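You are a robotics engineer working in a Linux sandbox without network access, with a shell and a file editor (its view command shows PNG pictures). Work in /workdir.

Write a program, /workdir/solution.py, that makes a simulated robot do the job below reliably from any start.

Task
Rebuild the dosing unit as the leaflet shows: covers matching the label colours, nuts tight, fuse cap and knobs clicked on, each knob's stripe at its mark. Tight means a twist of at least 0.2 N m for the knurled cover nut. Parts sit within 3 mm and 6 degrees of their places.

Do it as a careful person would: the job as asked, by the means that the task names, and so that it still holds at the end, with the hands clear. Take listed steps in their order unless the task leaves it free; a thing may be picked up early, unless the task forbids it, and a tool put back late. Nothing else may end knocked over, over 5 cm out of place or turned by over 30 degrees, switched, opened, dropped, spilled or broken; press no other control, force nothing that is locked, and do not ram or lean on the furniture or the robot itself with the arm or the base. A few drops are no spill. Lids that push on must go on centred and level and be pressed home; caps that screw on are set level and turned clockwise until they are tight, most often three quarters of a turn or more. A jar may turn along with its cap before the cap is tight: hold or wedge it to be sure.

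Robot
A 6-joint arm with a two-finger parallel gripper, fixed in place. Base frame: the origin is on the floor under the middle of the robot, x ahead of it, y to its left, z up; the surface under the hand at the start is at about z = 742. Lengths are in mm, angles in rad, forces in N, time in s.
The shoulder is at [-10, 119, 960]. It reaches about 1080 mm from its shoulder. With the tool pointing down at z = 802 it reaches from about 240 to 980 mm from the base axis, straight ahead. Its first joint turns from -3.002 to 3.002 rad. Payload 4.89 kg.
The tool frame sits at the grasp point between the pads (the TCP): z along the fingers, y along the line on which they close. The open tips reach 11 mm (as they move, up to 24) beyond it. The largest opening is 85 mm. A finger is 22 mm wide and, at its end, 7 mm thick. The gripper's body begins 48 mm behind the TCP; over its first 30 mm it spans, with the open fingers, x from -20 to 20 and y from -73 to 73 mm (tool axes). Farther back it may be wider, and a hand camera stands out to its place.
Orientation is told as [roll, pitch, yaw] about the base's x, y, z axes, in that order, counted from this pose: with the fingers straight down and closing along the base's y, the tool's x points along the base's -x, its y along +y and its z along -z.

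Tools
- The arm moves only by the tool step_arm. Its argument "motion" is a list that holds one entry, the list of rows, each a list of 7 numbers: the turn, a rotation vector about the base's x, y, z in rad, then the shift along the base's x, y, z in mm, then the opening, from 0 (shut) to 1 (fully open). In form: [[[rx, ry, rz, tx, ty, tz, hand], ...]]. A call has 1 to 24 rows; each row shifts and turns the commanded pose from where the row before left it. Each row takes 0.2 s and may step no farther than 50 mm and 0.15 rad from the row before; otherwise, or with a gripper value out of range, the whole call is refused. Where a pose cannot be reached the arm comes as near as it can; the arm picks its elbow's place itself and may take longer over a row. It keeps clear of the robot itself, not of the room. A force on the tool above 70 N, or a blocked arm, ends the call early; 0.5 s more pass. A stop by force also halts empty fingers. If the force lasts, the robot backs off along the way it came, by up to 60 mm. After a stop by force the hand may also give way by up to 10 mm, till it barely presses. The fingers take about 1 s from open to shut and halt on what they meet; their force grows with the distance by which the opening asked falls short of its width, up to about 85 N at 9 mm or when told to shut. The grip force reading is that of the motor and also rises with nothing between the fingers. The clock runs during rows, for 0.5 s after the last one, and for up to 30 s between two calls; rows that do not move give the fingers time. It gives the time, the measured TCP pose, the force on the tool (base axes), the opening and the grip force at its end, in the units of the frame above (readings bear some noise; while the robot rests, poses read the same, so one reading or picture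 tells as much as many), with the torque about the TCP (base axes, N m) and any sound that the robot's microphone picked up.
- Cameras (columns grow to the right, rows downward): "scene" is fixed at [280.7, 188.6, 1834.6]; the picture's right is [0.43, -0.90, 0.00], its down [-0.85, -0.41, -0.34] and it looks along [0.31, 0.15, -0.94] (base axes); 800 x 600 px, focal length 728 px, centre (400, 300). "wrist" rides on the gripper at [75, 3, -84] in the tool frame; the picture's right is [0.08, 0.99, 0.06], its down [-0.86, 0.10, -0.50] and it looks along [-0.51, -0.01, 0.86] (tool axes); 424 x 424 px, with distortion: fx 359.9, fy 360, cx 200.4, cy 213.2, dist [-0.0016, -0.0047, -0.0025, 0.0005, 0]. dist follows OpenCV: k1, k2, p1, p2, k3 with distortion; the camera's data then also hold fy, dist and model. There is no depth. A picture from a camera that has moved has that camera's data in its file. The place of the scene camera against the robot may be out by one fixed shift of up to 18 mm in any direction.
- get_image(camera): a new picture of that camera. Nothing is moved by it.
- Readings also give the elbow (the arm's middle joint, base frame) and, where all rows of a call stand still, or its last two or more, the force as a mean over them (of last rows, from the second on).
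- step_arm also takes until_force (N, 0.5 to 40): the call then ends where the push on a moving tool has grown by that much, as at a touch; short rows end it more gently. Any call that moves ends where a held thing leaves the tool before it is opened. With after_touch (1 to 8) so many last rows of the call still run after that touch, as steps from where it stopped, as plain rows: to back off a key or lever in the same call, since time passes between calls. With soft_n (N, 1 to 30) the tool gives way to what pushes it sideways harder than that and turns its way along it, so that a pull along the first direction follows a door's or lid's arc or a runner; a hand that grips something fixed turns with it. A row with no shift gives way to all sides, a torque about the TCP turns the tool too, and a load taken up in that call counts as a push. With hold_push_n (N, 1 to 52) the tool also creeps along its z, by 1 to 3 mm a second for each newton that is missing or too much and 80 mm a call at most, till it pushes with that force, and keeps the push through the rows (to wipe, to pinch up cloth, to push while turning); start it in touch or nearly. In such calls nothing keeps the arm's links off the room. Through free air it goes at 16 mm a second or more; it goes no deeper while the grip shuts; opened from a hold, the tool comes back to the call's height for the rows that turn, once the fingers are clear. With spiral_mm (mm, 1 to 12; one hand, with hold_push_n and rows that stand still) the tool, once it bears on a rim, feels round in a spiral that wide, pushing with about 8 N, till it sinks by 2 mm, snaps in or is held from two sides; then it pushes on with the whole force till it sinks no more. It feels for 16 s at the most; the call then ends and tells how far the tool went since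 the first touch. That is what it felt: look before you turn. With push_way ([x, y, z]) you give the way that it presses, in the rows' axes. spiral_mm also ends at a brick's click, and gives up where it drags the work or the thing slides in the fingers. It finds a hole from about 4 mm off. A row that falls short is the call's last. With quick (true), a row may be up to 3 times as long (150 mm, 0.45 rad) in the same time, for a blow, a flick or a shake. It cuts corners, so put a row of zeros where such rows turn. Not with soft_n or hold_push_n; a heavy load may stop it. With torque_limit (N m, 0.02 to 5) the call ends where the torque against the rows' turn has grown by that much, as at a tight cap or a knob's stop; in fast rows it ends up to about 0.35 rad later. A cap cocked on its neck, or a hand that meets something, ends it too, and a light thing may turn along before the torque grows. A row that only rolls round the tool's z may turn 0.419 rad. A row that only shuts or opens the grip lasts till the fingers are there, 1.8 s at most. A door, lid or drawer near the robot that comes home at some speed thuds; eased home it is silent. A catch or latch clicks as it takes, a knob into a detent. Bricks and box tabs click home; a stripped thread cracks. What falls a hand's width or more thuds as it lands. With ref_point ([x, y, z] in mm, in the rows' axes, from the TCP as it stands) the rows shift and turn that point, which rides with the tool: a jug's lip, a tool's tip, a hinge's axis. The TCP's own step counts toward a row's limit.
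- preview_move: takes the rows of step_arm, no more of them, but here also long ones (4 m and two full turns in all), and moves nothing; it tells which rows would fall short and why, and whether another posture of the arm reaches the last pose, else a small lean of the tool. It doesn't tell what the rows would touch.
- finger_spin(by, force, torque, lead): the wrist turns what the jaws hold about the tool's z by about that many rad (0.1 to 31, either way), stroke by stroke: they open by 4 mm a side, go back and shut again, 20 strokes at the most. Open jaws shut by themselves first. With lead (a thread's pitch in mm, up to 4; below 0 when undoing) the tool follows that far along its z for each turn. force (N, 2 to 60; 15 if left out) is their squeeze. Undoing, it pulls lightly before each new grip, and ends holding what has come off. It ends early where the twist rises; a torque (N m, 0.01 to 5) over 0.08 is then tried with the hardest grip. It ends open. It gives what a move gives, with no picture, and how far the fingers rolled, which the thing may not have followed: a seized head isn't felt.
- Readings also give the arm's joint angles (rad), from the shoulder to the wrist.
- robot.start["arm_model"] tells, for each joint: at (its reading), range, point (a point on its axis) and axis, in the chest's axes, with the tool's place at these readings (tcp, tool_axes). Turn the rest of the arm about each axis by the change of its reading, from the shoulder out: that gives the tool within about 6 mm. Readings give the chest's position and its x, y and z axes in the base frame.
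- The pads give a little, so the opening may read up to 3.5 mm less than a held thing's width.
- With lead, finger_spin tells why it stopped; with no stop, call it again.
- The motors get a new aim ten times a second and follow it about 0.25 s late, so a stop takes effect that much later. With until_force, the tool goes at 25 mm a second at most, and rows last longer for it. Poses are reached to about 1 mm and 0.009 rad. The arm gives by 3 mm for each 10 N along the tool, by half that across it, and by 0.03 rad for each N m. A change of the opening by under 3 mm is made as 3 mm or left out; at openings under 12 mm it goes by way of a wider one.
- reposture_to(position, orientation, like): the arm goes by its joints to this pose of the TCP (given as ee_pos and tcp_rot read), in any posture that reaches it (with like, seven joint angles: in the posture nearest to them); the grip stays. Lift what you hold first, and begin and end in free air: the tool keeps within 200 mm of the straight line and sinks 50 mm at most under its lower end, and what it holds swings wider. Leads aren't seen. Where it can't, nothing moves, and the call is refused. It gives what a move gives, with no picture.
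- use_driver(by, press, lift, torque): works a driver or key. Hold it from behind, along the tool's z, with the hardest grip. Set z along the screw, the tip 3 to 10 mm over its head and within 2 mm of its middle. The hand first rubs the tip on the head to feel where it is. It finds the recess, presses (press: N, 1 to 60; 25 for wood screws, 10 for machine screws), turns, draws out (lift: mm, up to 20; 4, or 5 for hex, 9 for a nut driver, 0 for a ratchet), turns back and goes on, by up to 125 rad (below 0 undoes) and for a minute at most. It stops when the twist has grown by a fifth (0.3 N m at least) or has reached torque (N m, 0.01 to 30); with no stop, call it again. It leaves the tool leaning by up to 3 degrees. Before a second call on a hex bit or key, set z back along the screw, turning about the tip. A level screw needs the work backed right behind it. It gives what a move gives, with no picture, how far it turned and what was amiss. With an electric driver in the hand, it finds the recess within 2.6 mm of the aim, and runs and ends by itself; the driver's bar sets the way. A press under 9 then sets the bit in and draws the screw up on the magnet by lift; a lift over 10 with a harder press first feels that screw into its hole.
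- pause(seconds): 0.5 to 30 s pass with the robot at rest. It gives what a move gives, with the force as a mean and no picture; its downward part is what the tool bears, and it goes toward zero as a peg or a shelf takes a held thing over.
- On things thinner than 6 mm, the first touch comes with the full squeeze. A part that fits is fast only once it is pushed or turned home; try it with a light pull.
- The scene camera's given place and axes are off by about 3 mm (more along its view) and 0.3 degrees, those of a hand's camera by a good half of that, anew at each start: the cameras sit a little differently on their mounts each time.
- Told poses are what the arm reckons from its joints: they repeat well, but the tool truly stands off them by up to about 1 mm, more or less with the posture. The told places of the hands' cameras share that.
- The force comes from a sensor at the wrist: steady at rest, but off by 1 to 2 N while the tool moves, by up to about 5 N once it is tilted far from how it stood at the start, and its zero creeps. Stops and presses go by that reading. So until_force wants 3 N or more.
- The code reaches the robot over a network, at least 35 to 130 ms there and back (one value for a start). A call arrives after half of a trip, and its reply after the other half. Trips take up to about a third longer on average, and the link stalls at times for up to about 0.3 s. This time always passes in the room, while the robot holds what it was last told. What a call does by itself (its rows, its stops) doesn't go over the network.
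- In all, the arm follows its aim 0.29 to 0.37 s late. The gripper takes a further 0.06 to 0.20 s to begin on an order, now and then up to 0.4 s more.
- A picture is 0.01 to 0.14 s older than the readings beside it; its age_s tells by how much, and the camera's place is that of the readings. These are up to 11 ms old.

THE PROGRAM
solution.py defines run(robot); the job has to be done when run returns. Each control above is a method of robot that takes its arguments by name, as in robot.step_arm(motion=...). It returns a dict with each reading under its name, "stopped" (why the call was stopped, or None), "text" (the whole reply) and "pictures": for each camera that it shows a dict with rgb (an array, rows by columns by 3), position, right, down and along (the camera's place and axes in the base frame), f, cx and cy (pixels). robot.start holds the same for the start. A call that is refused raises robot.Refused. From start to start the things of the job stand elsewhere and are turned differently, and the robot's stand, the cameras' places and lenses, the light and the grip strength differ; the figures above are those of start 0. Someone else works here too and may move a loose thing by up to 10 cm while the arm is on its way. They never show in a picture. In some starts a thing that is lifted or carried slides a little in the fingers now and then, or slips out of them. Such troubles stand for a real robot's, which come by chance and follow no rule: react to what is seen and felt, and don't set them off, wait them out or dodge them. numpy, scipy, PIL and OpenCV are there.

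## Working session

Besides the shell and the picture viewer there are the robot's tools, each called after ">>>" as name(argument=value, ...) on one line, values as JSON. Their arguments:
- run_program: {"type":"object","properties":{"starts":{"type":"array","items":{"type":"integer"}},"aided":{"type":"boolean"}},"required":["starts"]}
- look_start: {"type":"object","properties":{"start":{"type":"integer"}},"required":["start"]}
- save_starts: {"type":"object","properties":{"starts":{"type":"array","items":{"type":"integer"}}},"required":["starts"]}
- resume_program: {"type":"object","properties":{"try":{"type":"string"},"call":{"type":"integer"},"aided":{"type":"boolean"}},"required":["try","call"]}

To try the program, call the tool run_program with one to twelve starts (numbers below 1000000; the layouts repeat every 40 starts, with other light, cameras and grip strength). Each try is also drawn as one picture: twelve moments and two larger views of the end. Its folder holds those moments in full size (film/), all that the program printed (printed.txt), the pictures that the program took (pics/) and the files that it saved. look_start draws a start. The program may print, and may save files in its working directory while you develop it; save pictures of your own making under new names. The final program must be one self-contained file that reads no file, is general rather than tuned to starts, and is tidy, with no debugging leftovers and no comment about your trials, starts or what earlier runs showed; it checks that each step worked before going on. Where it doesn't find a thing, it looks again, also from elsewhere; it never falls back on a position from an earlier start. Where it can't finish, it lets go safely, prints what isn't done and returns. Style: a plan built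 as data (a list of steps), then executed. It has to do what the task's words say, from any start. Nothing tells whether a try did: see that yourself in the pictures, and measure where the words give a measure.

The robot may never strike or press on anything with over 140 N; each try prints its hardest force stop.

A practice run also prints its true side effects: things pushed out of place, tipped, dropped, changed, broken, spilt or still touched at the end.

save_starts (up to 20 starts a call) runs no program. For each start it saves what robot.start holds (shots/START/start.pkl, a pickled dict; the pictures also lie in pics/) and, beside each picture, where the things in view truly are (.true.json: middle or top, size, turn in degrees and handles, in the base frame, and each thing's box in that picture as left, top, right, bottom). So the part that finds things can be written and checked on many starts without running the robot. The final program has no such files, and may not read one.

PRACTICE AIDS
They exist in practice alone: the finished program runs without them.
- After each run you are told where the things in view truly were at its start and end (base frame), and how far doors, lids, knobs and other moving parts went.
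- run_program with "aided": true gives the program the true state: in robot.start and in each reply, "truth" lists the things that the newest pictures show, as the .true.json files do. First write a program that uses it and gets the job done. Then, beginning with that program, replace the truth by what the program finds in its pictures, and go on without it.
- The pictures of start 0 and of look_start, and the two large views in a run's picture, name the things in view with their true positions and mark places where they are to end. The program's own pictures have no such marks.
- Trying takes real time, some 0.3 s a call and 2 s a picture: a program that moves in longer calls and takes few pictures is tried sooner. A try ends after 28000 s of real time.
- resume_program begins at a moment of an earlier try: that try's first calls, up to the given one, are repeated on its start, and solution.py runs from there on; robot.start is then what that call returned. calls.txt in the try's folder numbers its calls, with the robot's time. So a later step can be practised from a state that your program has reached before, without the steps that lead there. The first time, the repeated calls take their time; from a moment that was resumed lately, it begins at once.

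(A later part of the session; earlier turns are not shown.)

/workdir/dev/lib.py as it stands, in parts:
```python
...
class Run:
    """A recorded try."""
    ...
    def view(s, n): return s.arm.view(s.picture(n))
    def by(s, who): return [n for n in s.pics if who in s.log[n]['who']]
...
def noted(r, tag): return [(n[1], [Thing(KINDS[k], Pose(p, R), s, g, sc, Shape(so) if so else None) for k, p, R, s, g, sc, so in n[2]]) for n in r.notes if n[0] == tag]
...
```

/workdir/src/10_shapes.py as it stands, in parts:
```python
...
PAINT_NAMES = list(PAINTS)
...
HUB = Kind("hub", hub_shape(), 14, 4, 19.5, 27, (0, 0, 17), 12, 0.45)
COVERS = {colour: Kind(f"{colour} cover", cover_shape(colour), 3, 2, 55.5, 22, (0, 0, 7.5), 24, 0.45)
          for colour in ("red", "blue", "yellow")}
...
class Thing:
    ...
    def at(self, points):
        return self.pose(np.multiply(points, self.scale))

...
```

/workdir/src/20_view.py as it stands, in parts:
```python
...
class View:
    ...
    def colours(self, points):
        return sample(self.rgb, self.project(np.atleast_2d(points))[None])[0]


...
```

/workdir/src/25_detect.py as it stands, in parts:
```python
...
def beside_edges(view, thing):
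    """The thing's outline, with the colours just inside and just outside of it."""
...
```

```bash
cd /workdir && cat src/30_arm.py src/35_relief.py src/40_cell.py
```

```text
# ----------------------------------------------------------------------------------- arm

FULLY_OPEN = 85.0


class Setback(Exception):
    """An attempt at a step did not work out."""


def tool_pose(position, yaw, lean=(0, 0, 0)):
    return Pose(position, turn(lean) @ yawed(yaw) @ FINGERS_DOWN)


def yaw_and_lean(tool):
    axis = np.cross(-UP, tool.R[:, 2])
    lean = unit_vector(axis) * np.arctan2(norm(axis), -tool.R[2, 2])
    return bearing(-(turn(-lean) @ tool.R)[:, 0]), lean


class Arm:
    """Absolute moves on top of step_arm, the arm's reach, and the hand camera."""

    def __init__(self, robot):
        self.robot, self.reading = robot, robot.start
        self.opening, self.sounds = min(self.width, FULLY_OPEN), ""
        self.told_mount = self.pose.inverse() @ camera_pose(robot.start["pictures"]["wrist"])
        self.mount = self.told_mount
        self.held = None        # the part between the fingers, posed in the tool frame
        model = robot.start["arm_model"]
        joints, axes = np.array(model["point"]), np.array(model["axis"])
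        self.origin = joints[0] + robot.start["chest position"]
        self.length = sum(norm(np.cross(joints[i + 1] - joints[i], axes[1])) for i in (2, 3))
        self.side_offset = (joints[5] - joints[0]) @ axes[1]
        self.wrist_link = abs((joints[6] - joints[5]) @ axes[5])
        self.hand_length = (model["tcp"] - joints[5]) @ axes[6]
        self.roll_limit = model["range"][6][1] - 0.06

    @property
    def pose(self):
        axes = Rotation.from_euler("xyz", self.reading["tcp_rot"]).as_matrix()
        return Pose(self.reading["ee_pos"], axes @ FINGERS_DOWN)

    @property
    def width(self):
        return self.reading["width"]

    @property
    def force(self):
        return np.array(self.reading.get("mean force", self.reading["contact_force"]))

    @property
    def load(self):
        """The held part, posed in the room."""
        return replace(self.held, pose=self.pose @ self.held.pose)

    def azimuth(self, point):
        """The first joint's angle that brings the wrist over this point."""
        offset = (point - self.origin)[:2]
        return bearing(offset) - np.arcsin(min(self.side_offset / norm(offset), 1.0))

    def posture(self, tool):
        """The arm's spare length (mm) and the last joint's angle at this pose."""
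        wrist = tool([0, 0, -self.hand_length])
        across = heading(self.azimuth(wrist) + np.pi / 2)
        link = unit_vector(np.cross(tool.R[:, 2], across))
        stretch = norm(wrist - self.origin - self.side_offset * across - self.wrist_link * link)
        return self.length - stretch, np.arctan2(link @ tool.R[:, 1], -link @ tool.R[:, 0])

    def reaches(self, *tools):
        return all(5 < spare < 0.75 * self.length and abs(roll) < self.roll_limit
                   for spare, roll in map(self.posture, tools))

    def within_reach(self, tool):
        """The pose, drawn in towards the robot as far as needed."""
        inward = -heading(bearing(tool.p - self.origin))
        for _ in range(120):
            if self.posture(tool)[0] > 8:
                break
            tool = tool.shifted(4 * inward)
        return tool

    def between(self, start, goal, pace):
        """One pose for each row from start to goal, never rolling past the last joint's stop."""
        turns = []
        for tool in (start, goal):
            yaw, lean = yaw_and_lean(tool)
            unwound = self.azimuth(tool([0, 0, -self.hand_length])) - self.posture(tool)[1]
            turns.append(np.r_[unwound + wrap(yaw - unwound), lean])
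        change = turns[1] - turns[0]
        angle = abs(change[0]) + norm(change[1:])
        count = int(max(norm(goal.p - start.p) / pace, angle / 0.14)) + 1
        return [tool_pose(start.p + (goal.p - start.p) * k, turns[0][0] + change[0] * k,
                          turns[0][1:] + change[1:] * k) for k in np.arange(1, count + 1) / count]

    def record(self, reading):
        self.reading = reading
        self.sounds += str(reading.get("heard", ""))

    def move(self, *goals, pace=45.0, opening=None, rest=0, **options):
        """Go through the poses at `pace` mm a row. Returns False if the move was cut short."""
        if opening is not None:
            self.opening = float(np.clip(opening, 0, FULLY_OPEN))
        path = [self.pose]
        for goal in goals:
            path += self.between(path[-1], goal, pace)
        path += [path[-1]] * rest
        for first in range(0, len(path) - 1, 24):
            leg = path[first:first + 25]
            rows = [np.r_[turn_vector(b.R @ a.R.T), b.p - a.p, self.opening / FULLY_OPEN]
                    .round(6).tolist() for a, b in zip(leg, leg[1:])]
            self.record(self.robot.step_arm(motion=[rows], **options))
            if self.reading["stopped"] or "out of reach" in self.reading["text"]:
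                return False
        return True

    def ease_off(self):
        """Take back a downward push, so that the hand does not lunge when it opens."""
        for _ in range(4):
            if self.force[2] > 4:
                self.move(self.pose.shifted(UP * 0.36 * self.force[2]), pace=5, rest=2)

    def travel(self, *goals, **options):
        """A move through free air."""
        if not self.move(*goals, **options):
            raise Setback(f"the arm was stopped: {self.reading['stopped'] or 'out of reach'}")

    def fly(self, goal, height, **options):
        """Travel to the goal, keeping the hand and its load above this height on the way."""
        points = np.vstack(hand_boxes(20) + [CAMERA_BOX] + ([self.held.corners] if self.held else []))
        over = [self.within_reach(tool.shifted(UP * max(height - tool(points)[:, 2].min(), 0)))
                for tool in (self.pose, goal)]
        if options.get("opening") is not None and over[0].p[2] > self.pose.p[2] + 30:
            self.travel(over[0])
        self.travel(*over, goal, **options)

    def grip(self, opening):
        self.move(opening=opening, rest=1)

    def picture(self):
        picture = self.robot.get_image(camera="wrist")["pictures"]["wrist"]
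        return dict(picture, width=self.width)

    def view(self, picture=None):
        picture = picture or self.picture()
        tool = camera_pose(picture) @ self.told_mount.inverse()
        return View(picture, tool @ self.mount, tool, picture["width"])

    def past_load(self, view):
        """The view with the held part masked out."""
        for points in self.load.solids() if self.held else ():
            view = view.without(points)
        return view

    def vantage(self, target, distance, yaw=None, pitch=0.0):
        """A tool pose that shows the target a little above the picture's middle."""
        yaw = bearing(target - self.origin) if yaw is None else yaw
        tool = tool_pose((0, 0, 0), yaw, pitch * heading(yaw + np.pi / 2))
        sighted = (tool @ self.mount)([0, -0.08 * distance, distance])
        return self.within_reach(tool.shifted(target - sighted))
# ------------------------------------------------------------------------ room for the hand

CAMERA_BOX = box(40, 100, -25, 25, -125, -70)


@lru_cache(maxsize=None)
def hand_points(width):
    lattice = np.stack(np.meshgrid(*[np.linspace(0, 1, 6)] * 3), -1).reshape(-1, 3)
    return np.vstack([part.min(0) + lattice * np.ptp(part, axis=0)
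                      for part in hand_boxes(width) + [CAMERA_BOX]])


class Relief:
    """The heights of what stands around a point, on a grid of 1 mm."""

    REACH = 170

    def __init__(self, centre, floor, solids):
        self.corner = at_height(centre - self.REACH, floor)
        self.heights = np.zeros((2 * self.REACH + 1,) * 2, np.float32)
        for points in sorted(solids, key=lambda points: points[:, 2].max()):
            fill_hull(self.heights, (points - self.corner)[:, :2], points[:, 2].max() - floor)

    def with_clutter(self, view, table):
        """Also count every edge in the view: as a tray's rim if green, else as something tall."""
        ticks = np.arange(len(self.heights))
        grid = at_height(self.corner, table + 10) + np.dstack([*np.meshgrid(ticks, ticks), 0 * self.heights])
        pixels = view.project(grid)
        edges = sample(view.slope * cv2.erode(view.free, np.ones((9, 9), np.uint8)), pixels) > 9
        green = ndimage.maximum_filter(greenness(sample(view.rgb, pixels)), 9) > 0.2
        tops = table + np.where(green, TRAY_RIM + 3, 60) - self.corner[2]
        relief = Relief(self.corner + self.REACH, self.corner[2], [])
        relief.heights = np.maximum(self.heights, edges * tops)
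        return relief

    @cached_property
    def gaps(self):
        return np.array([np.minimum(cv2.distanceTransform(np.uint8(self.heights <= z), cv2.DIST_L2, 3), 50)
                         for z in range(int(self.heights.max()) + 2)])

    def clearance(self, tool, width):
        """The least level gap between the hand and anything else."""
        points = tool(hand_points(round(width))) - self.corner
        x, y, z = np.clip(np.round(points).astype(int), 0, np.array(self.gaps.shape[::-1]) - 1).T
        return self.gaps[z, y, x].min() if points[:, 2].min() > 0.5 else 0.0
# ----------------------------------------------------------------------- what stands where

TABLE_GUESS = 742.0
PLAUSIBLE, CONVINCING = 0.45, 0.6


class Bench:
    """What is known about the table, the unit and the loose parts, and the looks that tell it."""

    def __init__(self, robot, arm):
        self.arm = arm
        self.table = TABLE_GUESS
        self.unit = None
        self.loose = []
        x, y = np.meshgrid(np.arange(-100, 1250, 10.0), np.arange(-1100, 1200, 10.0))
        self.cells = np.dstack([x, y, np.full(x.shape, self.table)])
        self.radius = norm((self.cells - arm.origin)[..., :2])
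        self.green, self.plain, self.seen = np.zeros((3, *x.shape), bool)
        picture = robot.start["pictures"]["scene"]
        self.note_green(View(picture, camera_pose(picture)))

    @property
    def safe_height(self):
        """Nothing that belongs to the job stands higher than this."""
        return self.table + 118

    def look(self, target, distance, yaw=None, pitch=0.0):
        arm = self.arm
        goal = arm.vantage(target, distance, yaw, pitch)
        arm.fly(goal, self.safe_height, opening=None if arm.held else FULLY_OPEN, rest=1)
        return arm.picture()

    def note_green(self, view):
        green = greenness(sample(view.rgb, view.project(self.cells))) > 0.25
        self.green |= ndimage.binary_opening(green, np.ones((3, 3)))

    def spot_unit(self, target):
        """Look at the target from afar and return the best match for the unit."""
        view = self.arm.past_load(self.arm.view(self.look(target, 400)))
        place = Pose(view.cast(view.centre - [0, 30], target[2]))
        if self.unit:
            patterns, axes = [replace(self.unit, pose=place)], ON_FLOOR
        else:
            patterns = [Thing(UNIT, place, scale, "deck") for scale in (0.95, 1.02)]
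            axes = freedom((8, 8, 6), (0, 0, 0.1), 0.04)
        return best_of(fit([view], match, axes, (8, 6, 4, 3, 2, 1.5))[0] for pattern in patterns
                       for match in search(view, pattern, 200, 3.5, all_turns(1, 5), 3))

    def find_unit(self):
        """Look where the unit was or between the trays, then all along the table."""
        deck = self.unit.pose.p[2] if self.unit else self.table + DECK_HEIGHT
        targets = [self.arm.origin + 620 * heading(angle) for angle in (0.45, 0.1, 0.8, -0.25, 1.15)]
        if self.green.any():
            targets.insert(0, (self.cells[self.green].min(0) + self.cells[self.green].max(0)) / 2)
        if self.unit:
            targets.insert(0, self.unit.pose.p)
        for target in targets:
            target = at_height(target, deck)
            for _ in range(3):
                match = self.spot_unit(target)
                print("unit", match and (match.score, match.pose.p, match.scale))  # DEV
                if not match or match.score < PLAUSIBLE:
                    break
                if norm(match.pose.p - target) < 40 and match.score > 0.68:
                    self.unit = match
                    return
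                target = at_height(match.pose.p, deck)
        raise Setback("the dosing unit was not found")

    def calibrate(self):
        """Fit the unit and the hand camera's mount together, from far and near around the unit."""
        arm, pictures = self.arm, []
        ahead = arm.azimuth(self.unit.pose.p)
        for looks, spans in (
                (((380, 1.2, 0.0), (260, 2.4, 0.0), (300, 0.0, 0.45), (260, -2.4, 0.0)),
                 (16, 14, 12, 10, 8, 6, 4, 3, 2)),
                (((180, -1.5, 0.0), (200, 0.0, -0.25), (180, 1.5, 0.0)), (6, 4, 3, 2, 2, 1.5, 1.5))):
            pictures += [self.look(self.unit.pose.p, distance, ahead + roll, pitch)
                         for distance, roll, pitch in looks]
            self.unit, correction = fit([arm.view(picture) for picture in pictures], self.unit,
                                        freedom((8, 8, 8), (0, 0, 0.1), 0.04, 2.0), spans)
            arm.mount = arm.mount @ correction
            print("calib", self.unit.score, self.unit.pose.p, self.unit.scale, correction.p, turn_vector(correction.R) * 1e3)  # DEV
        if self.unit.score < CONVINCING:
            self.unit, arm.mount = None, arm.told_mount
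            raise Setback("the pictures of the dosing unit disagree")
        self.table = self.cells[..., 2] = self.unit.pose.p[2] - DECK_HEIGHT * self.unit.scale
        NOTES.append(("calib", arm.mount.p, arm.mount.R, self.unit.pose.p, self.unit.pose.R, self.unit.scale))  # DEV
        return [arm.view(picture) for picture in pictures]

    def note(self, view):
        """Bring the list of loose parts and the map of the table up to date with a picture."""
        view = view.without(self.unit.at(UNIT_BULK))
        self.note_green(view)
        pixels = view.project(self.cells)
        shown = sample(cv2.erode(view.free, np.ones((25, 25), np.uint8)), pixels, cv2.INTER_NEAREST) > 0
        shown &= norm(self.cells - view.cast(view.centre, self.table)) < 200
        self.seen |= shown
        self.plain[shown] = (sample(cv2.dilate(view.slope, np.ones((15, 15))), pixels) < 9)[shown]
        found = [part for part in spot_parts(view, self.table, self.unit.scale) if part.score > PLAUSIBLE]
        unseen = [part for part in self.loose if in_view(view, part) < 0.98
                  or norm(part.middle - view.cast(view.centre, self.table)) > 0.55 * view.distance(self.table)]
        self.loose = []
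        for part in sorted(found + unseen, key=lambda part: -part.score * part.kind.radius ** 0.5):
            if not any(part.overlaps(other) for other in self.loose):
                self.loose.append(part)
        return [part for part in found if not any(
            part.overlaps(other) and other.kind is not part.kind for other in self.loose)]

    def sweep(self, enough, roll=0.0):
        """Look over the trays and then ever farther around them, until `enough()` holds."""
        for margin, limit in ((20, 1200), (220, 700), (120, 1200), (400, 700)):
            while not (margin > 20 and enough()):
                wanted = ndimage.distance_transform_edt(~self.green) * 10 <= margin
                wanted &= ~self.seen & (self.radius > 180) & (self.radius < limit)
                wanted &= (abs(self.unit.pose.inverse()(self.cells))[..., :2] > (150, 90)).any(-1)
                gain = ndimage.gaussian_filter(wanted.astype(float), 9)
                if gain.max() < 0.05:
                    break
                best = np.unravel_index(np.argmax(gain * wanted), gain.shape)
                outward = bearing(self.cells[best] - self.arm.origin)
                target = self.cells[best] + heading(outward) * max(340 - self.radius[best], 0)
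                self.note(self.arm.view(self.look(target, 330, outward + roll)))
                self.seen |= norm(self.cells - self.cells[best]) < 60

    def candidates(self, kind):
        """The likely parts of this kind; of the clearly seen ones, the nearest comes first."""
        parts = [part for part in self.loose if part.kind is kind and part.score > kind.threshold]
        return sorted(parts, key=lambda part: norm(part.pose.p - self.arm.origin) / 3000
                      - min(part.score - kind.threshold, 0.2))

    def locate(self, kind):
        """Return a part of this kind and the close view that has just confirmed it."""
        rolls = [0.0, 0.0, 1.2, -1.2]
        for _ in range(16):
            while not self.candidates(kind):
                if not rolls:
                    raise Setback(f"no {kind.name} was found")
                self.sweep(lambda: self.candidates(kind), rolls.pop(0))
                if not self.candidates(kind):
                    self.seen[:] = False
            guess = self.candidates(kind)[0]
            view = self.arm.view(self.look(at_height(guess.middle, self.table + 15), 235))
            self.loose.remove(guess)
            matches = [part for part in self.note(view) if part.kind is kind
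                       and part.score > kind.threshold and part.overlaps(guess)]
            print("locate", kind.name, round(guess.score, 2), guess.pose.p, [(round(m.score, 2), m.pose.p) for m in matches])  # DEV
            if matches:
                return best_of(matches), view
            if not self.candidates(kind):
                self.note(self.arm.view(self.look(guess.middle, 350)))
        raise Setback(f"no {kind.name} could be confirmed")

    def relief(self, centre, floor, but=None):
        others = [part for part in self.loose if part.score > part.kind.threshold
                  and not (but and part.overlaps(but))]
        solids = [points for thing in [self.unit, *others] for points in thing.solids()]
        return Relief(centre, floor, solids + [self.unit.at(HOUSING)])

    def free_spot(self, near):
        """An empty place within easy reach, on a tray or on the table between the trays."""
        hull = cv2.convexHull(np.argwhere(self.green)[:, ::-1].astype(np.int32))
        between = cv2.fillConvexPoly(np.zeros(self.green.shape, np.uint8), hull, 1)
        allowed = (ndimage.distance_transform_edt(between == 0) < 15) & (abs(self.radius - 600) < 200)
        for _ in range(8):
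            room = 10 * ndimage.distance_transform_edt(self.plain | ~self.seen)
            room = np.minimum(room, norm((self.cells - self.unit.pose.p)[..., :2]) - 190)
            merit = np.where(allowed, np.minimum(room, 110) - 0.03 * norm(self.cells - near), -np.inf)
            best = np.unravel_index(np.argmax(merit), merit.shape)
            view = self.arm.view(self.look(self.cells[best], 330))
            self.note(view)
            if self.plain[norm(self.cells - self.cells[best]) < 70].all():
                tray = greenness(view.colours(self.cells[best])[0]) > 0.2
                return self.cells[best] + UP * TRAY_FLOOR * tray
        raise Setback("there is no free place to set a part down")
```

```bash
cd /workdir && cat src/50_work.py src/60_plan.py dev/wrap.py
```

```text
# ---------------------------------------------------------------------------------- grasps

LEANS = np.radians([-60, -50, -40, -32, -20, 0, 20, 32, 40, 50, 60])
NUT_TORQUE = 0.3


@dataclass(frozen=True)
class Grasp:
    tool: Pose          # in the part's frame
    width: float
    lean: float

    @property
    def opening(self):
        return min(self.width + 9, FULLY_OPEN)


def grasps(part, leans=(0.0,)):
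    """The ways to take a part with the jaws closing level, leaning about the line they close on."""
    kind = part.kind
    if kind is TUBE:
        jaws = [(part.pose.yaw + angle, kind.width) for angle in (0, np.pi)]
        if any(leans):
            jaws += [(part.pose.yaw + angle, BRIDGE_LENGTH) for angle in (-np.pi / 2, np.pi / 2)]
    elif part.upright:
        jaws = [(angle, kind.width) for angle in all_turns(1, 10)]
    else:
        jaws = [(bearing(part.pose.R[:, 2]) + angle, kind.width) for angle in (0, np.pi)]
    tips = part.at(kind.hold)
    if not part.upright:
        tips = part.at([0, 0, max(kind.height / 2, 15)])
        tips[2] = max(tips[2] - 7, part.corners[:, 2].min() + 1.2)
    for (yaw, width), lean in product(jaws, leans):
        width *= part.scale
        tool = tool_pose(tips + UP * 12, yaw, lean * heading(yaw + np.pi / 2))
        depth = (12 - 11 * abs(np.sin(lean))) / np.cos(lean) - tip_reach(width)
        yield Grasp(part.pose.inverse() @ tool @ Pose([0, 0, depth]), width, lean)


def alike(kind):
    """The turns about its axis that leave a part as it was."""
    return [Pose(R=yawed(angle)) for angle in all_turns(1, 360 / (kind.fold or 24))]


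# ------------------------------------------------------------------------------ handling

class Fitter:
    def __init__(self, robot):
        self.robot, self.arm = robot, Arm(robot)
        self.bench = Bench(robot, self.arm)

    def seat(self, step):
        unit = self.bench.unit
        return Pose(unit.at(step.seat.p), unit.pose.R @ step.seat.R)

    def merit(self, tool, opening, *reliefs):
        """How well the hand fits at this pose; minus infinity if it cannot get there."""
        if not self.arm.reaches(tool, tool.shifted(45 * UP)):
            return -np.inf
        gaps = [relief.clearance(tool, opening) for relief in reliefs]
        return sum(4 * np.sqrt(min(gap, 9)) for gap in gaps) - 0.4 * self.arm.posture(tool)[1] ** 2

    def choose_grasp(self, part, view, goals, leans=(0.0,)):
        """The best grasp and, of the goal poses, the one to bring the part to with it."""
        bench = self.bench
        known = bench.relief(part.middle, part.corners[:, 2].min() - 0.5, but=part)
        for thing in [part, *bench.loose]:
            for points in thing.solids():
                view = view.without(points)
        cluttered = known.with_clutter(view.without(bench.unit.at(UNIT_BULK)), bench.table)
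        there = bench.relief(goals[0].p, bench.table, but=part)
        takes = []
        for grasp in grasps(part, leans):
            lean = max(abs(grasp.lean), norm(yaw_and_lean(goals[0] @ grasp.tool)[1]))
            if lean < 1.1:
                takes.append((self.merit(part.pose @ grasp.tool, grasp.opening, known, cluttered) - 3 * lean, grasp))
        options = [(merit + self.merit(goal @ grasp.tool, grasp.opening, there), grasp, goal)
                   for merit, grasp in sorted(takes, key=lambda take: -take[0])[:36] for goal in goals]
        merit, grasp, goal = max(options, key=lambda option: option[0], default=(-np.inf, None, None))
        if np.isfinite(merit): print("grasp", round(merit, 1), "lean", grasp.lean, "gaps", [round(float(r.clearance(t @ grasp.tool, grasp.opening)), 1) for r, t in ((known, part.pose), (cluttered, part.pose), (there, goal))])  # DEV
        return (grasp, goal) if np.isfinite(merit) else None

    def pick(self, part, view, grasp):
        arm, bench = self.arm, self.bench
        bench.loose = [other for other in bench.loose if not other.overlaps(part)] + [part]
        arm.fly(part.pose @ grasp.tool @ Pose([0, 0, -45]), bench.safe_height,
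                opening=max(grasp.opening, 50), rest=1)
        close = arm.view()
        seen = rated(close, fit([close], part, spans=(8, 6, 4, 3, 2))[0])
        if part.kind is HUB and part.upright:
            seen = with_rollers_found([view, close], seen)
        print("pregrasp", round(seen.score, 2), seen.pose.p - part.pose.p, np.degrees(wrap(seen.pose.yaw - part.pose.yaw)).round(1))  # DEV
        note("pregrasp", seen)  # DEV
        if seen.score < 0.25:
            raise Setback(f"the {part.kind.name} is no longer where it was")
        tool = seen.pose @ grasp.tool
        arm.travel(tool @ Pose([0, 0, -28]), opening=grasp.opening, pace=10, rest=2)
        if not arm.move(tool, pace=5, until_force=8) and norm(arm.pose.p - tool.p) > 2.5:
            raise Setback(f"the fingers met something beside the {part.kind.name}")
        arm.grip(0)
        if not -4 < arm.width - grasp.width < 2:
            arm.grip(grasp.opening)
            raise Setback(f"the fingers missed the {part.kind.name}")
        bench.loose.remove(part)
        in_hand = arm.pose.inverse() @ seen.pose
        in_hand.p[1] = grasp.tool.inverse().p[1]
        arm.held = replace(seen, pose=in_hand, ground="unknown")

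    def let_go(self):
        arm = self.arm
        arm.ease_off()
        arm.held = None
        arm.grip(arm.width + 9)
        arm.travel(arm.pose @ Pose([0, 0, -30]), pace=10)

    def set_down(self, goal):
        """Stand the held part on the table at this pose."""
        arm = self.arm
        tool = goal @ arm.held.pose.inverse()
        arm.fly(tool.shifted(20 * UP), self.bench.safe_height, rest=1)
        arm.travel(tool.shifted(10 * UP), pace=5, rest=1)
        arm.move(tool.shifted(-6 * UP), pace=1.5, until_force=4)
        print("set down at", arm.pose.p - tool.p)  # DEV
        self.bench.loose.append(replace(arm.load, score=1.0))
        self.let_go()

    def restand(self, part):
        """Fetch a part that lies on its side or too far off, and stand it up within easy reach."""
        spot = self.bench.free_spot(part.middle)
        part, view = self.bench.locate(part.kind)
        goals = [Pose(spot, yawed(angle)) for angle in all_turns(1, 20)]
        choice = self.choose_grasp(part, view, goals, LEANS)
        if not choice:
            raise Setback(f"the {part.kind.name} is out of reach")
        self.pick(part, view, choice[0])
        self.set_down(choice[1])

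    def take(self, step):
        """Pick up a part for the step; return how it is to be turned on its seat."""
        for _ in range(3):
            part, view = self.bench.locate(step.kind)
            goals = [self.seat(step) @ spin for spin in alike(step.kind)]
            choice = part.upright and self.choose_grasp(part, view, goals)
            if choice:
                self.pick(part, view, choice[0])
                return self.seat(step).inverse() @ choice[1]
            self.restand(part)
        raise Setback(f"the {step.kind.name} could not be stood up within reach")

    def measure_load(self, view):
        """Find the held part in the picture, allowing for a slide between the fingers."""
        arm, frame = self.arm, view.tool.R
        load = arm.load
        spin = 0.1 if load.kind is KNOB or load.kind.radius > 30 else 0.0
        held = fit([view], load, freedom((3, 1, 0), (0, 0, spin), frame=frame), (6, 4, 3, 2))[0]
        slid = best_of(fit([view], load.moved(frame @ [x, 0, 0]), freedom((3, 1, 3), (0, 0.1, spin), frame=frame),
                           (12, 10, 8, 6, 4, 3, 2))[0] for x in (-6, -3, 0, 3, 6))
        for h in (held, slid): print("held", round(h.score, 2), (h.pose.p - load.pose.p) @ frame, np.degrees(turn_vector(h.pose.R @ load.pose.R.T) @ frame))  # DEV
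        if norm(held.pose.p - load.pose.p) > 1.8 or slid.score > held.score + 0.15:
            print("SLID")  # DEV
            held = slid
        arm.held = replace(held, pose=view.tool.inverse() @ held.pose)

    def line_up(self, step, spin):
        """Hover over the seat and measure both the seat and the held part; return the seated tool pose."""
        arm, bench = self.arm, self.bench
        for _ in range(3):
            tool = self.seat(step) @ spin @ arm.held.pose.inverse()
            arm.fly(tool.shifted(UP * (step.entry + 16)), bench.safe_height, rest=1)
            view = arm.view()
            self.measure_load(view)
            unit = fit([arm.past_load(view)], bench.unit, freedom((3, 3, 0), (0, 0, 0.01)), (8, 6, 4, 3, 2))[0]
            print("unit", round(unit.score, 2), unit.at(step.seat.p) - self.seat(step).p, np.degrees(wrap(unit.pose.yaw - bench.unit.pose.yaw)).round(2))  # DEV
            note("hover", arm.load, unit)  # DEV
            if unit.score > 0.5:
                bench.unit = unit
                return self.seat(step) @ spin @ arm.held.pose.inverse()
            bench.find_unit()
        raise Setback("the seat could not be made out")

    def insert(self, step, tool):
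        """Lower the held part until it bears, feeling for the way in if it catches."""
        arm = self.arm
        arm.sounds = ""
        if arm.move(tool.shifted(UP * (step.entry + 8)), pace=4, rest=1, until_force=6):
            print("aim error", arm.pose.p - tool.shifted(UP * (step.entry + 8)).p)  # DEV
            arm.move(tool.shifted(UP * (step.entry + 5)), tool.shifted(-6 * UP), pace=2.5, until_force=6)
        print("touch at", arm.pose.p - tool.p)  # DEV
        if arm.pose.p[2] - tool.p[2] > step.slack + 2:
            arm.move(rest=8, hold_push_n=12, spiral_mm=3)
            print("spiral to", arm.pose.p - tool.p)  # DEV
        for twist in (0.2, -0.2, 0.5, -0.5) if step.kind is HUB else ():
            if arm.pose.p[2] - tool.p[2] > step.slack + 2:
                arm.move(Pose(at_height(tool.p, arm.pose.p[2]), yawed(twist) @ tool.R), rest=3, hold_push_n=5, torque_limit=0.2)
                print("twisted to", arm.pose.p - tool.p)  # DEV
        if arm.pose.p[2] - tool.p[2] > step.slack + 2.5:
            raise Setback(f"the {step.kind.name} did not go in")

    def lay(self, step):
        self.let_go()

    def click(self, step):
        """Press the held part until it is heard to snap on."""
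        arm = self.arm
        for force in (25, 40, 52, 52):
            if "snap" not in arm.sounds:
                arm.move(rest=8, hold_push_n=force)
        if "snap" not in arm.sounds:
            raise Setback(f"the {step.kind.name} did not click on")
        self.let_go()

    def screw(self, step):
        """Run the held nut down its stud and tighten it."""
        arm = self.arm
        arm.held = None
        for _ in range(3):
            arm.record(self.robot.finger_spin(by=26, force=30, torque=NUT_TORQUE, lead=1.0))
            arm.opening = arm.width
            print("spun", self.seat(step).inverse()(arm.pose([0, 0, tip_reach(21)])))  # DEV
            if arm.reading["stopped"]:
                break
        tight = "torque" in str(arm.reading["stopped"])
        arm.travel(arm.pose.shifted(30 * UP), pace=10)
        if not tight:
            raise Setback("the nut did not come tight")

    def check(self, step):
        arm, bench = self.arm, self.bench
        arm.travel(tool_pose(arm.pose.p + 25 * UP, yaw_and_lean(arm.pose)[0]), opening=FULLY_OPEN, rest=3)
        view = arm.view()
        part = Thing(step.kind, self.seat(step), bench.unit.scale)
        seen = fit([view], part, freedom((3, 3, 0), (0, 0, 0.1)), (8, 6, 4, 3, 2))[0]
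        print("check", round(seen.score, 2), seen.pose.p - part.pose.p, np.degrees(wrap(seen.pose.yaw - part.pose.yaw)).round(1))  # DEV
        note("check", seen)  # DEV
        solids = [(step.seat(points), paint) for points, paint in step.kind.shape.solids]
        bench.unit = replace(bench.unit, shape=Shape(bench.unit.shape.solids + solids))

    def recover(self):
        """After a setback: find out whether a part is still held, and lift the hand clear."""
        arm = self.arm
        arm.ease_off()
        if arm.held:
            arm.grip(0)
            if arm.width < 4:
                print("LOST at", arm.load.pose.p)  # DEV
                self.bench.loose.append(replace(arm.load, pose=arm.load.pose.raised_to(self.bench.table), score=1.0))
                arm.held = None
        arm.move(arm.within_reach(arm.pose.shifted(40 * UP)), pace=10)

    def perform(self, step):
        print("=====", step.kind.name, step.seat.p)  # DEV
        for _ in range(4):
            try:
                if not self.arm.held:
                    spin = self.take(step)
                self.insert(step, self.line_up(step, spin))
                step.fasten(self, step)
                self.check(step)
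                return
            except Setback as setback:
                print(f"SETBACK {setback}")
                self.recover()
        raise Setback("it failed four times")
# ------------------------------------------------------------------------------------ plan

@dataclass(frozen=True)
class Step:
    kind: Kind
    seat: Pose          # in the unit's frame
    entry: float        # this far above its seat the part first meets the unit
    slack: float = 0    # and this far above it the part may rest before it is fastened
    fasten: callable = Fitter.lay


def make_plan(colours):
    """The leaflet's steps, given the label colour of each bay."""
    return [
        *(Step(TUBE, Pose([bay, PUMP_Y, 0]), 16) for bay in BAYS),
        *(Step(HUB, Pose([bay, PUMP_Y, 0]), 12) for bay in BAYS),
        *(Step(COVERS[colour], Pose([bay, PUMP_Y, 16], yawed(STUD_ANGLE)), 16)
          for bay, colour in zip(BAYS, colours)),
        *(Step(NUT, Pose([*stud_place(bay, side), 21]), 11, 7, Fitter.screw) for bay in BAYS for side in (-1, 1)),
        Step(FUSE, Pose([HOLDER_X, KNOB_Y, 0]), 23),
        Step(CAP, Pose([HOLDER_X, KNOB_Y, 13.5]), 25, 3, Fitter.click),
        *(Step(KNOB, Pose([bay, KNOB_Y, 0]), 10, 3, Fitter.click) for bay in BAYS),
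    ]


def label_colours(views, unit):
    """The colour of each bay's label."""
    spots = np.array([[x, LABEL_Y + y, 0] for x in range(-30, 31, 2) for y in (-5, 0, 5)])
    tints = [np.concatenate([tint(view.colours(points))[view.shows(points)] for view in views])
             for points in (unit.at(spots + [bay, 0, 0]) for bay in BAYS)]
    return max(permutations(COVERS), key=lambda colours: sum(
        np.sum(seen == PAINT_NAMES.index(colour)) for seen, colour in zip(tints, colours)))


def run(robot):
    fitter = Fitter(robot)
    fitter.bench.find_unit()
    views = fitter.bench.calibrate()
    plan = make_plan(label_colours(views, fitter.bench.unit))
    try:
        for step in plan:
            fitter.perform(step)
        print("ALL DONE")
    except Setback as setback:
        print("FAILED", setback)
    fitter.bench.look(fitter.bench.unit.pose.p, 330, pitch=0.3)
import pickle as _pk, time as _tm, traceback as _tb
np.set_printoptions(precision=2, suppress=True, linewidth=200, legacy='1.25')
_KNOWN = {'time_s','ee_pos','tcp_rot','contact_force','moment','width','grasp_force','stopped','text','pictures','joint angles','elbow','chest position','chest axes','truth','arm_model',"joints allow a turn about the tool's z of",'mean force'}
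class _Rec:
    def __init__(s, r): s.r = r; s.start = r.start; s.Refused = r.Refused; s.n = 0; s.log = [dict(n=0, call='start', kw={}, reply=s.slim(r.start))]
    def slim(s, r):
        d = {k: v for k, v in r.items() if k != 'pictures'}
        d['pictures'] = {c: {k: v for k, v in p.items() if k != 'rgb'} for c, p in (r.get('pictures') or {}).items()}
        return d
    def __getattr__(s, name):
        def call(**kw):
            r = getattr(s.r, name)(**kw); s.n += 1
            who = [f.name for f in _tb.extract_stack()[:-1] if f.name not in ('move', 'travel', 'run', '_run', '<module>', 'picture', 'view', '<listcomp>', '<genexpr>')][-2:]
            s.log.append(dict(n=s.n, call=name, kw=kw, who=who, reply=s.slim(r)))
            if 'ee_pos' in r:
                print(f"  #{s.n} {'/'.join(who)} {name if name != 'step_arm' else len(kw['motion'][0])} { {k: v for k, v in kw.items() if k != 'motion'} or ''} t{r['time_s']} {r['ee_pos']} {r['tcp_rot']} F{r['contact_force']} Mz{r['moment'][2]} w{r['width']}/{r['grasp_force']}", {k: str(v).replace("the force on the tool changed by as much as was asked; the commanded pose now lies on the row's line, as far along as the tool got", 'TOUCH') for k, v in r.items() if k not in _KNOWN} or '')
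            else: print(f"  #{s.n} {'/'.join(who)} {name}")
            return r
        return call
NOTES = []; _R = []
def note(tag, *things): NOTES.append((tag, _R[0].n, [(t.kind.name, t.pose.p, t.pose.R, t.scale, t.ground, t.score, t.shape.solids if t.kind is UNIT else None) for t in things]))
_run = run
def run(robot):
    rec = _Rec(robot); t0 = _tm.time(); _R[:] = [rec]
    try: _run(rec)
    finally:
        _pk.dump(dict(log=rec.log, notes=NOTES), open('log.pkl', 'wb')); print('real', round(_tm.time() - t0), 'cpu', round(_tm.process_time()))
        print('\n' * 1 + ' ' * 2600)
NOTES = []
```

```bash
cd /workdir && ls dev runs v && cat dev/lib.py dev/notes.py dev/show.sh dev/tr.py dev/mont.py dev/events.py
```

```text
dev:
base.py
e1.py
e2.py
e3.py
e4.py
events.py
fit_parts.py
fit_unit.py
fix0.pkl
lib.py
mont.py
notes.py
show.sh
t.py
t2.py
tr.py
wrap.py

runs:
003_start24
005_start0
006_start0
007_start1
007_start15
007_start2
007_start37
008_start0
009_start1000
009_start1001
009_start1002
009_start1003
009_start1004
009_start1005
009_start1015
009_start1037
010_start1005

v:
a.png
b.png
c.png
rows.pkl
import glob, pickle, sys, json
for f in sorted(glob.glob('/workdir/src/*.py')): exec(compile(open(f).read(), f, 'exec'))
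sys.path.insert(0, '/workdir/dev')
from mont import mont
np.set_printoptions(precision=2, suppress=True, linewidth=170, legacy='1.25')
def shot_view(s, fix=Pose()):
    if 'dist' not in s['pic']: return View(s['pic'], camera_pose(s['pic']))
    tool = Pose(s['ee'], Rotation.from_euler('xyz', s['rot']).as_matrix() @ FINGERS_DOWN)
    return View(s['pic'], camera_pose(s['pic']) @ fix, tool, s['width'])
def overlay(view, items, z=2, crop=None):
    im = cv2.resize(np.clip(view.rgb, 0, 255).astype(np.uint8), None, fx=z, fy=z, interpolation=cv2.INTER_CUBIC)
    fr = cv2.resize(view.free, None, fx=z, fy=z, interpolation=cv2.INTER_NEAREST)
    im[cv2.morphologyEx(fr, cv2.MORPH_GRADIENT, np.ones((2, 2), np.uint8)) > 0] = (0, 255, 255)
    for t in items:
        o = trace(view, t)
        for p in (view.project(t.at(o.points(t.shape))) + .5) * z - .5:
            cv2.circle(im, tuple(np.round(p * 16).astype(int)), 12, (255, 0, 255), -1, cv2.LINE_AA, 4)
    if crop:
        c = (view.project(items[0].at(items[0].shape.points.mean(0))) * z).astype(int); r = int(crop * z)
        im = np.pad(im, ((r, r), (r, r), (0, 0))); c = np.clip(c, 0, view.free.shape[0] * z)
        im = im[int(c[1]):int(c[1]) + 2 * r, int(c[0]):int(c[0]) + 2 * r]
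    return im
def fit_dims(views, make, dims, poses, scale, free_pose, cam=False, ground='unknown', spans=(6, 4, 3, 2, 2, 1.5, 1.5), fixed=()):
    """poses: list of (pose, [view idx])"""
    from scipy.optimize import least_squares
    keys = [k for k in dims if k not in fixed]; x = np.r_[[dims[k] for k in keys], np.zeros(6 + 6 * len(poses))]; x0 = x.copy(); n = len(keys)
    sig = np.r_[np.full(n, 3.), np.array([3, 3, 3, .005, .005, .005]) * (1 if cam else 1e-4), np.concatenate([np.maximum(f, 1e-6) for f in free_pose])]
    def unpack(x): return make(**{**dims, **dict(zip(keys, x[:n]))}), Pose().nudged(x[n:n + 6]), [p.nudged(x[n + 6 + 6 * i:n + 12 + 6 * i]) for i, (p, _) in enumerate(poses)]
    base = [v.camera for v in views]
    for span in spans:
        sh, fix, ps = unpack(x); D = []
        for i, (_, idx) in enumerate(poses):
            for j in idx:
                v = views[j]; v.camera = base[j] @ fix
                o = trace(v, Thing(UNIT, ps[i], scale, ground, shape=sh)); pl = v.project(ps[i](o.points(sh) * scale))
                off, st = find_edges(v, o, pl, span)
                D.append((i, j, o, pl + o.normals * off[:, None], np.sqrt(np.clip(st / 15, 0, 1) * o.lengths / 4)))
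        def res(y):
            x = x0 + y * sig; sh, fix, ps = unpack(x)
            return np.concatenate([w * ((views[j].project(ps[i](o.points(sh) * scale), base[j] @ fix) - t) * o.normals).sum(1) for i, j, o, t, w in D] + [y * .5])
        r = least_squares(res, (x - x0) / sig, loss='cauchy', f_scale=span / 4, diff_step=None, max_nfev=8); x = x0 + r.x * sig
    sh, fix, ps = unpack(x)
    for v, b in zip(views, base): v.camera = b @ fix
    print('rms', np.sqrt(np.mean(r.fun ** 2)), {k: round(float(v), 2) for k, v in zip(keys, x)}, 'fix', x[n:n + 6] * [1, 1, 1, 1e3, 1e3, 1e3], [(p.p, np.degrees(p.yaw).round(2)) for p in ps])
    return sh, fix, ps
class Run:
    """A recorded try."""
    def __init__(s, d):
        s.dir = d; D = pickle.load(open(d + '/log.pkl', 'rb')); s.log, s.notes = D['log'], D['notes']
        s.start = s.reply(0); s.arm = Arm(s); s.pics = []; w = 85
        for e in s.log:
            w = e['reply'].get('width', w)
            if e['n'] and 'wrist' in e['reply']['pictures']: s.pics.append(e['n']); e['width'] = w
        for n in s.notes:
            if n[0] == 'calib':
                s.arm.mount = Pose(n[1], n[2]); s.unit = Thing(UNIT, Pose(n[3], n[4]), n[5], 'deck'); s.scale = n[5]; s.table = n[3][2] - 60 * n[5]
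        s.truth = s.start.get('truth')
    def reply(s, n):
        r = dict(s.log[n]['reply']); out = {}
        for c, p in r['pictures'].items():
            k = sum(c in e['reply']['pictures'] for e in s.log[:n]); f = sorted(glob.glob(f'{s.dir}/pics/*_{c}.png'), key=lambda f: int(f.split('/')[-1].split('_')[0]))[k]
            assert norm(np.array(json.load(open(f[:-3] + 'json'))['position']) - p['position']) < .2, (n, f)
            out[c] = dict(p, rgb=cv2.imread(f)[..., ::-1])
        r['pictures'] = out
        return r
    def picture(s, n): return dict(s.reply(n)['pictures']['wrist'], width=s.log[n].get('width', 85))
    def view(s, n): return s.arm.view(s.picture(n))
    def by(s, who): return [n for n in s.pics if who in s.log[n]['who']]
NAMES = {'cream squeeze tube': TUBE, 'orange roller hub': HUB, 'red pump cover': COVERS['red'], 'blue pump cover': COVERS['blue'], 'yellow pump cover': COVERS['yellow'], 'ceramic fuse': FUSE, 'knurled cover nut': NUT, 'black speed knob': KNOB}
def kind_of(name): return NAMES.get(name) or (CAP if 'fuse cap' in name else None)
def all_truth(r, upto=10**9):
    T = []
    for e in r.log[:upto]:
        for t in e['reply'].get('truth') or []:
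            if kind_of(t['name']) and not any(norm(np.subtract(t['centre'], u['centre'])) < 5 for u in T): T.append(t)
    return T
KINDS = {k.name: k for k in (UNIT, TUBE, HUB, *COVERS.values(), NUT, FUSE, CAP, KNOB)}
def noted(r, tag): return [(n[1], [Thing(KINDS[k], Pose(p, R), s, g, sc, Shape(so) if so else None) for k, p, R, s, g, sc, so in n[2]]) for n in r.notes if n[0] == tag]
NOTES = []
def note(*a): pass
from lib import *
# notes.py run tags [index expr] [zoom] [crop] [cols]
r=Run('runs/'+sys.argv[1]); L=[(n,t,tag) for tag in sys.argv[2].split(',') for n,t in noted(r,tag)]; L.sort(key=lambda x:x[0])
if len(sys.argv)>3 and sys.argv[3]: L=[x for x in L if eval(sys.argv[3],dict(n=x[0],k=x[1][0].kind.name,s=x[1][0].score))]
z=float(sys.argv[4]) if len(sys.argv)>4 else 1; crop=int(sys.argv[5]) if len(sys.argv)>5 else 0
mont([overlay(r.view(n),t,z,crop or None) for n,t,_ in L],int(sys.argv[6]) if len(sys.argv)>6 else 4,1,[f'{n} {tag} {t[0].score:.2f}' for n,t,tag in L])
#!/bin/bash
# show.sh run [pattern of call lines to keep]
grep -v '^ *$' runs/$1/printed.txt | awk -v p="${2:-NOTHING}" '!/^  #/ || $0 ~ p' | sed -E 's/perform\///; s/ t[0-9.]+ \[[^]]*\] \[[^]]*\]//' | cut -c1-${3:-330}
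from lib import *
# tr.py run first last name-fragments
r=Run('runs/'+sys.argv[1]); p=None; keys=sys.argv[4].split(',')
for e in r.log[int(sys.argv[2]):int(sys.argv[3])+1]:
    R=e['reply']
    if 'ee_pos' not in R: continue
    p=R['ee_pos']; T=[min([t for t in R['truth'] if k in t['name']],key=lambda t:norm(np.subtract(t['centre'],p)),default=None) for k in keys]
    print(e['n'],e['who'][-1][:7],*[f'{k[:5]}{v}' for k,v in e['kw'].items() if k!='motion'],*p,'r',*np.degrees(R['tcp_rot']).round(1),'F',*np.round(R['contact_force']).astype(int),'w',R['width'],R.get('heard',''),'STOP' if R['stopped'] else '','|',*[' '.join(str(int(x)) for x in t['centre']+[t['yaw'],t['tilt']])+' |' for t in T if t])
import sys, pickle, cv2, numpy as np
def mont(ims, cols, scale=1., tags=None, out='v/a.png'):
    L = []
    for i, m in enumerate(ims):
        m = cv2.resize(np.ascontiguousarray(m), None, fx=scale, fy=scale, interpolation=cv2.INTER_CUBIC if scale > 1 else cv2.INTER_AREA)
        if tags: cv2.putText(m, str(tags[i]), (4, 16), 0, .55, (255, 0, 255), 1, cv2.LINE_AA)
        L.append(m)
    h = max(m.shape[0] for m in L); w = max(m.shape[1] for m in L)
    L = [np.pad(m, ((0, h - m.shape[0]), (0, w - m.shape[1]), (0, 0))) for m in L]
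    while len(L) % cols: L.append(np.zeros_like(L[0]))
    cv2.imwrite(out, np.vstack([np.hstack(L[r:r + cols]) for r in range(0, len(L), cols)])[..., ::-1])
if __name__ == '__main__':
    S = pickle.load(open(sys.argv[1] + '/shots.pkl', 'rb'))
    idx = eval(sys.argv[2]); cols = int(sys.argv[3]); sc = float(sys.argv[4])
    crop = eval(sys.argv[6]) if len(sys.argv) > 6 else (0, 0, 2000, 2000)
    mont([S[i]['pic']['rgb'][crop[1]:crop[3], crop[0]:crop[2]] for i in idx], cols, sc, [f"{i} {S[i]['tag']}" for i in idx], sys.argv[5] if len(sys.argv) > 5 else 'v/a.png')
from lib import *
for d in sorted(glob.glob('runs/'+sys.argv[1]+'*')):
    r=Run(d); A=r.arm; prev=None; out=[]; calls=0; pp=None
    for e in r.log[1:]:
        R=e['reply']
        if 'ee_pos' not in R: continue
        A.reading=R; cur=None
        if R['grasp_force']>20 and R['width']>4:
            T=[t for t in R['truth'] if kind_of(t['name'])]
            t=min(T,key=lambda t:norm((np.subtract(t['centre'],A.pose([0,0,25])))*[.4,.4,1]),default=None)
            if t and norm(A.pose.inverse()(t['centre'])[:2])<(45 if 'tube' in t['name'] else 6): cur=(t['name'],A.pose.inverse()(t['centre']),t['tilt'])
        if cur and prev and cur[0]==prev[0] and e['who'][-1] in('fly','recover'):
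            calls+=1; dd=cur[1]-prev[1]
            if 1.6<norm(dd)<20: out.append(f"#{e['n']} {cur[0][-5:]} {dd.round(1)} tilt{prev[2]}>{cur[2]}")
        if R['stopped'] and 'left the tool' in R['stopped']: out.append(f"#{e['n']} OUT")
        prev=cur
    print(d[5:],calls,*out)
```

View /workdir/start0/pics/000_scene.png

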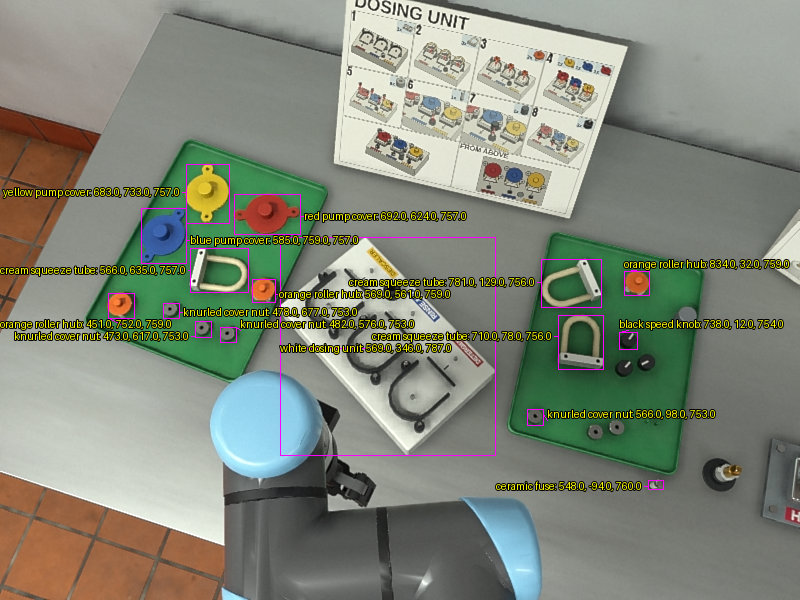

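```bash
cd /workdir && nproc && cat > dev/t.py <<'E'
from lib import *
import colorsys
def hsv(c):
    h,s,v=colorsys.rgb_to_hsv(*(np.clip(c,0,255)/255)); return f"{(h*360+60)%360-60:.0f}/{s:.2f}/{v*255:.0f}"
for d in sorted(glob.glob('runs/009*'))+['runs/008_start0']:
    r=Run(d); out={}
    for n,(t,) in noted(r,'pregrasp'):
        if t.kind is HUB or t.kind in COVERS.values():
            for m in (n, max(k for k in r.pics if k<n)):
                v=r.view(m); s=beside_edges(v,t)
                if not s: continue
                o,i,_=s; pn='orange' if t.kind is HUB else t.kind.name.split()[0]
                c=np.median(i[o.inner==PAINT_NAMES.index(pn)],0); out.setdefault(pn,[]).append(hsv(c))
    v=r.view(r.by('calibrate')[0]); c=np.median(v.colours(r.unit.at([[x,-50,0] for x in range(-140,140,5)])),0)
    print(d[5:],'deck',c.round(),*[f"\n   {k} {' '.join(x[:6])}" for k,x in sorted(out.items())])
E
python3 dev/t.py
```

```text
2
009_start1000 deck [210. 207. 192.] 
   blue 217/0.61/127 217/0.64/161 219/0.62/161 220/0.62/151 
   orange 26/0.79/169 27/0.81/231 27/0.82/194 26/0.82/185 26/0.82/175 27/0.80/220 
   red 8/0.75/165 7/0.75/177 
   yellow 48/0.79/188 50/0.80/210 48/0.78/231 47/0.78/214
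009_start1001 deck [217. 211. 202.] 
   blue 221/0.58/98 220/0.67/171 222/0.66/161 222/0.67/170 
   orange 28/0.81/201 28/0.80/202 28/0.81/206 28/0.80/230 27/0.79/216 29/0.79/241 
   red 12/0.75/132 10/0.80/171 8/0.79/148 8/0.77/181 
   yellow 51/0.85/186 50/0.83/226
009_start1002 deck [192. 217. 203.]
009_start1003 deck [181. 189. 189.] 
   orange 30/0.74/153 30/0.74/167 31/0.73/176 31/0.73/210 30/0.71/190 32/0.73/214
009_start1004 deck [154. 162. 160.] 
   orange 30/0.83/162 29/0.84/165 29/0.83/165 30/0.82/183 29/0.83/162 29/0.82/175
009_start1005 deck [182. 177. 171.] 
   blue 219/0.64/166 219/0.63/170 
   orange 26/0.73/167 26/0.73/180 25/0.72/195 27/0.71/226 25/0.73/183 25/0.71/181 
   red 7/0.72/150 7/0.71/175 5/0.71/181 6/0.68/154 
   yellow 48/0.75/202 49/0.76/237
009_start1015 deck [207. 200. 185.]
009_start1037 deck [200. 198. 199.] 
   orange 26/0.77/184 26/0.78/191 25/0.73/167 26/0.77/210
008_start0 deck [190. 182. 197.] 
   orange 21/0.80/210 21/0.80/224
```

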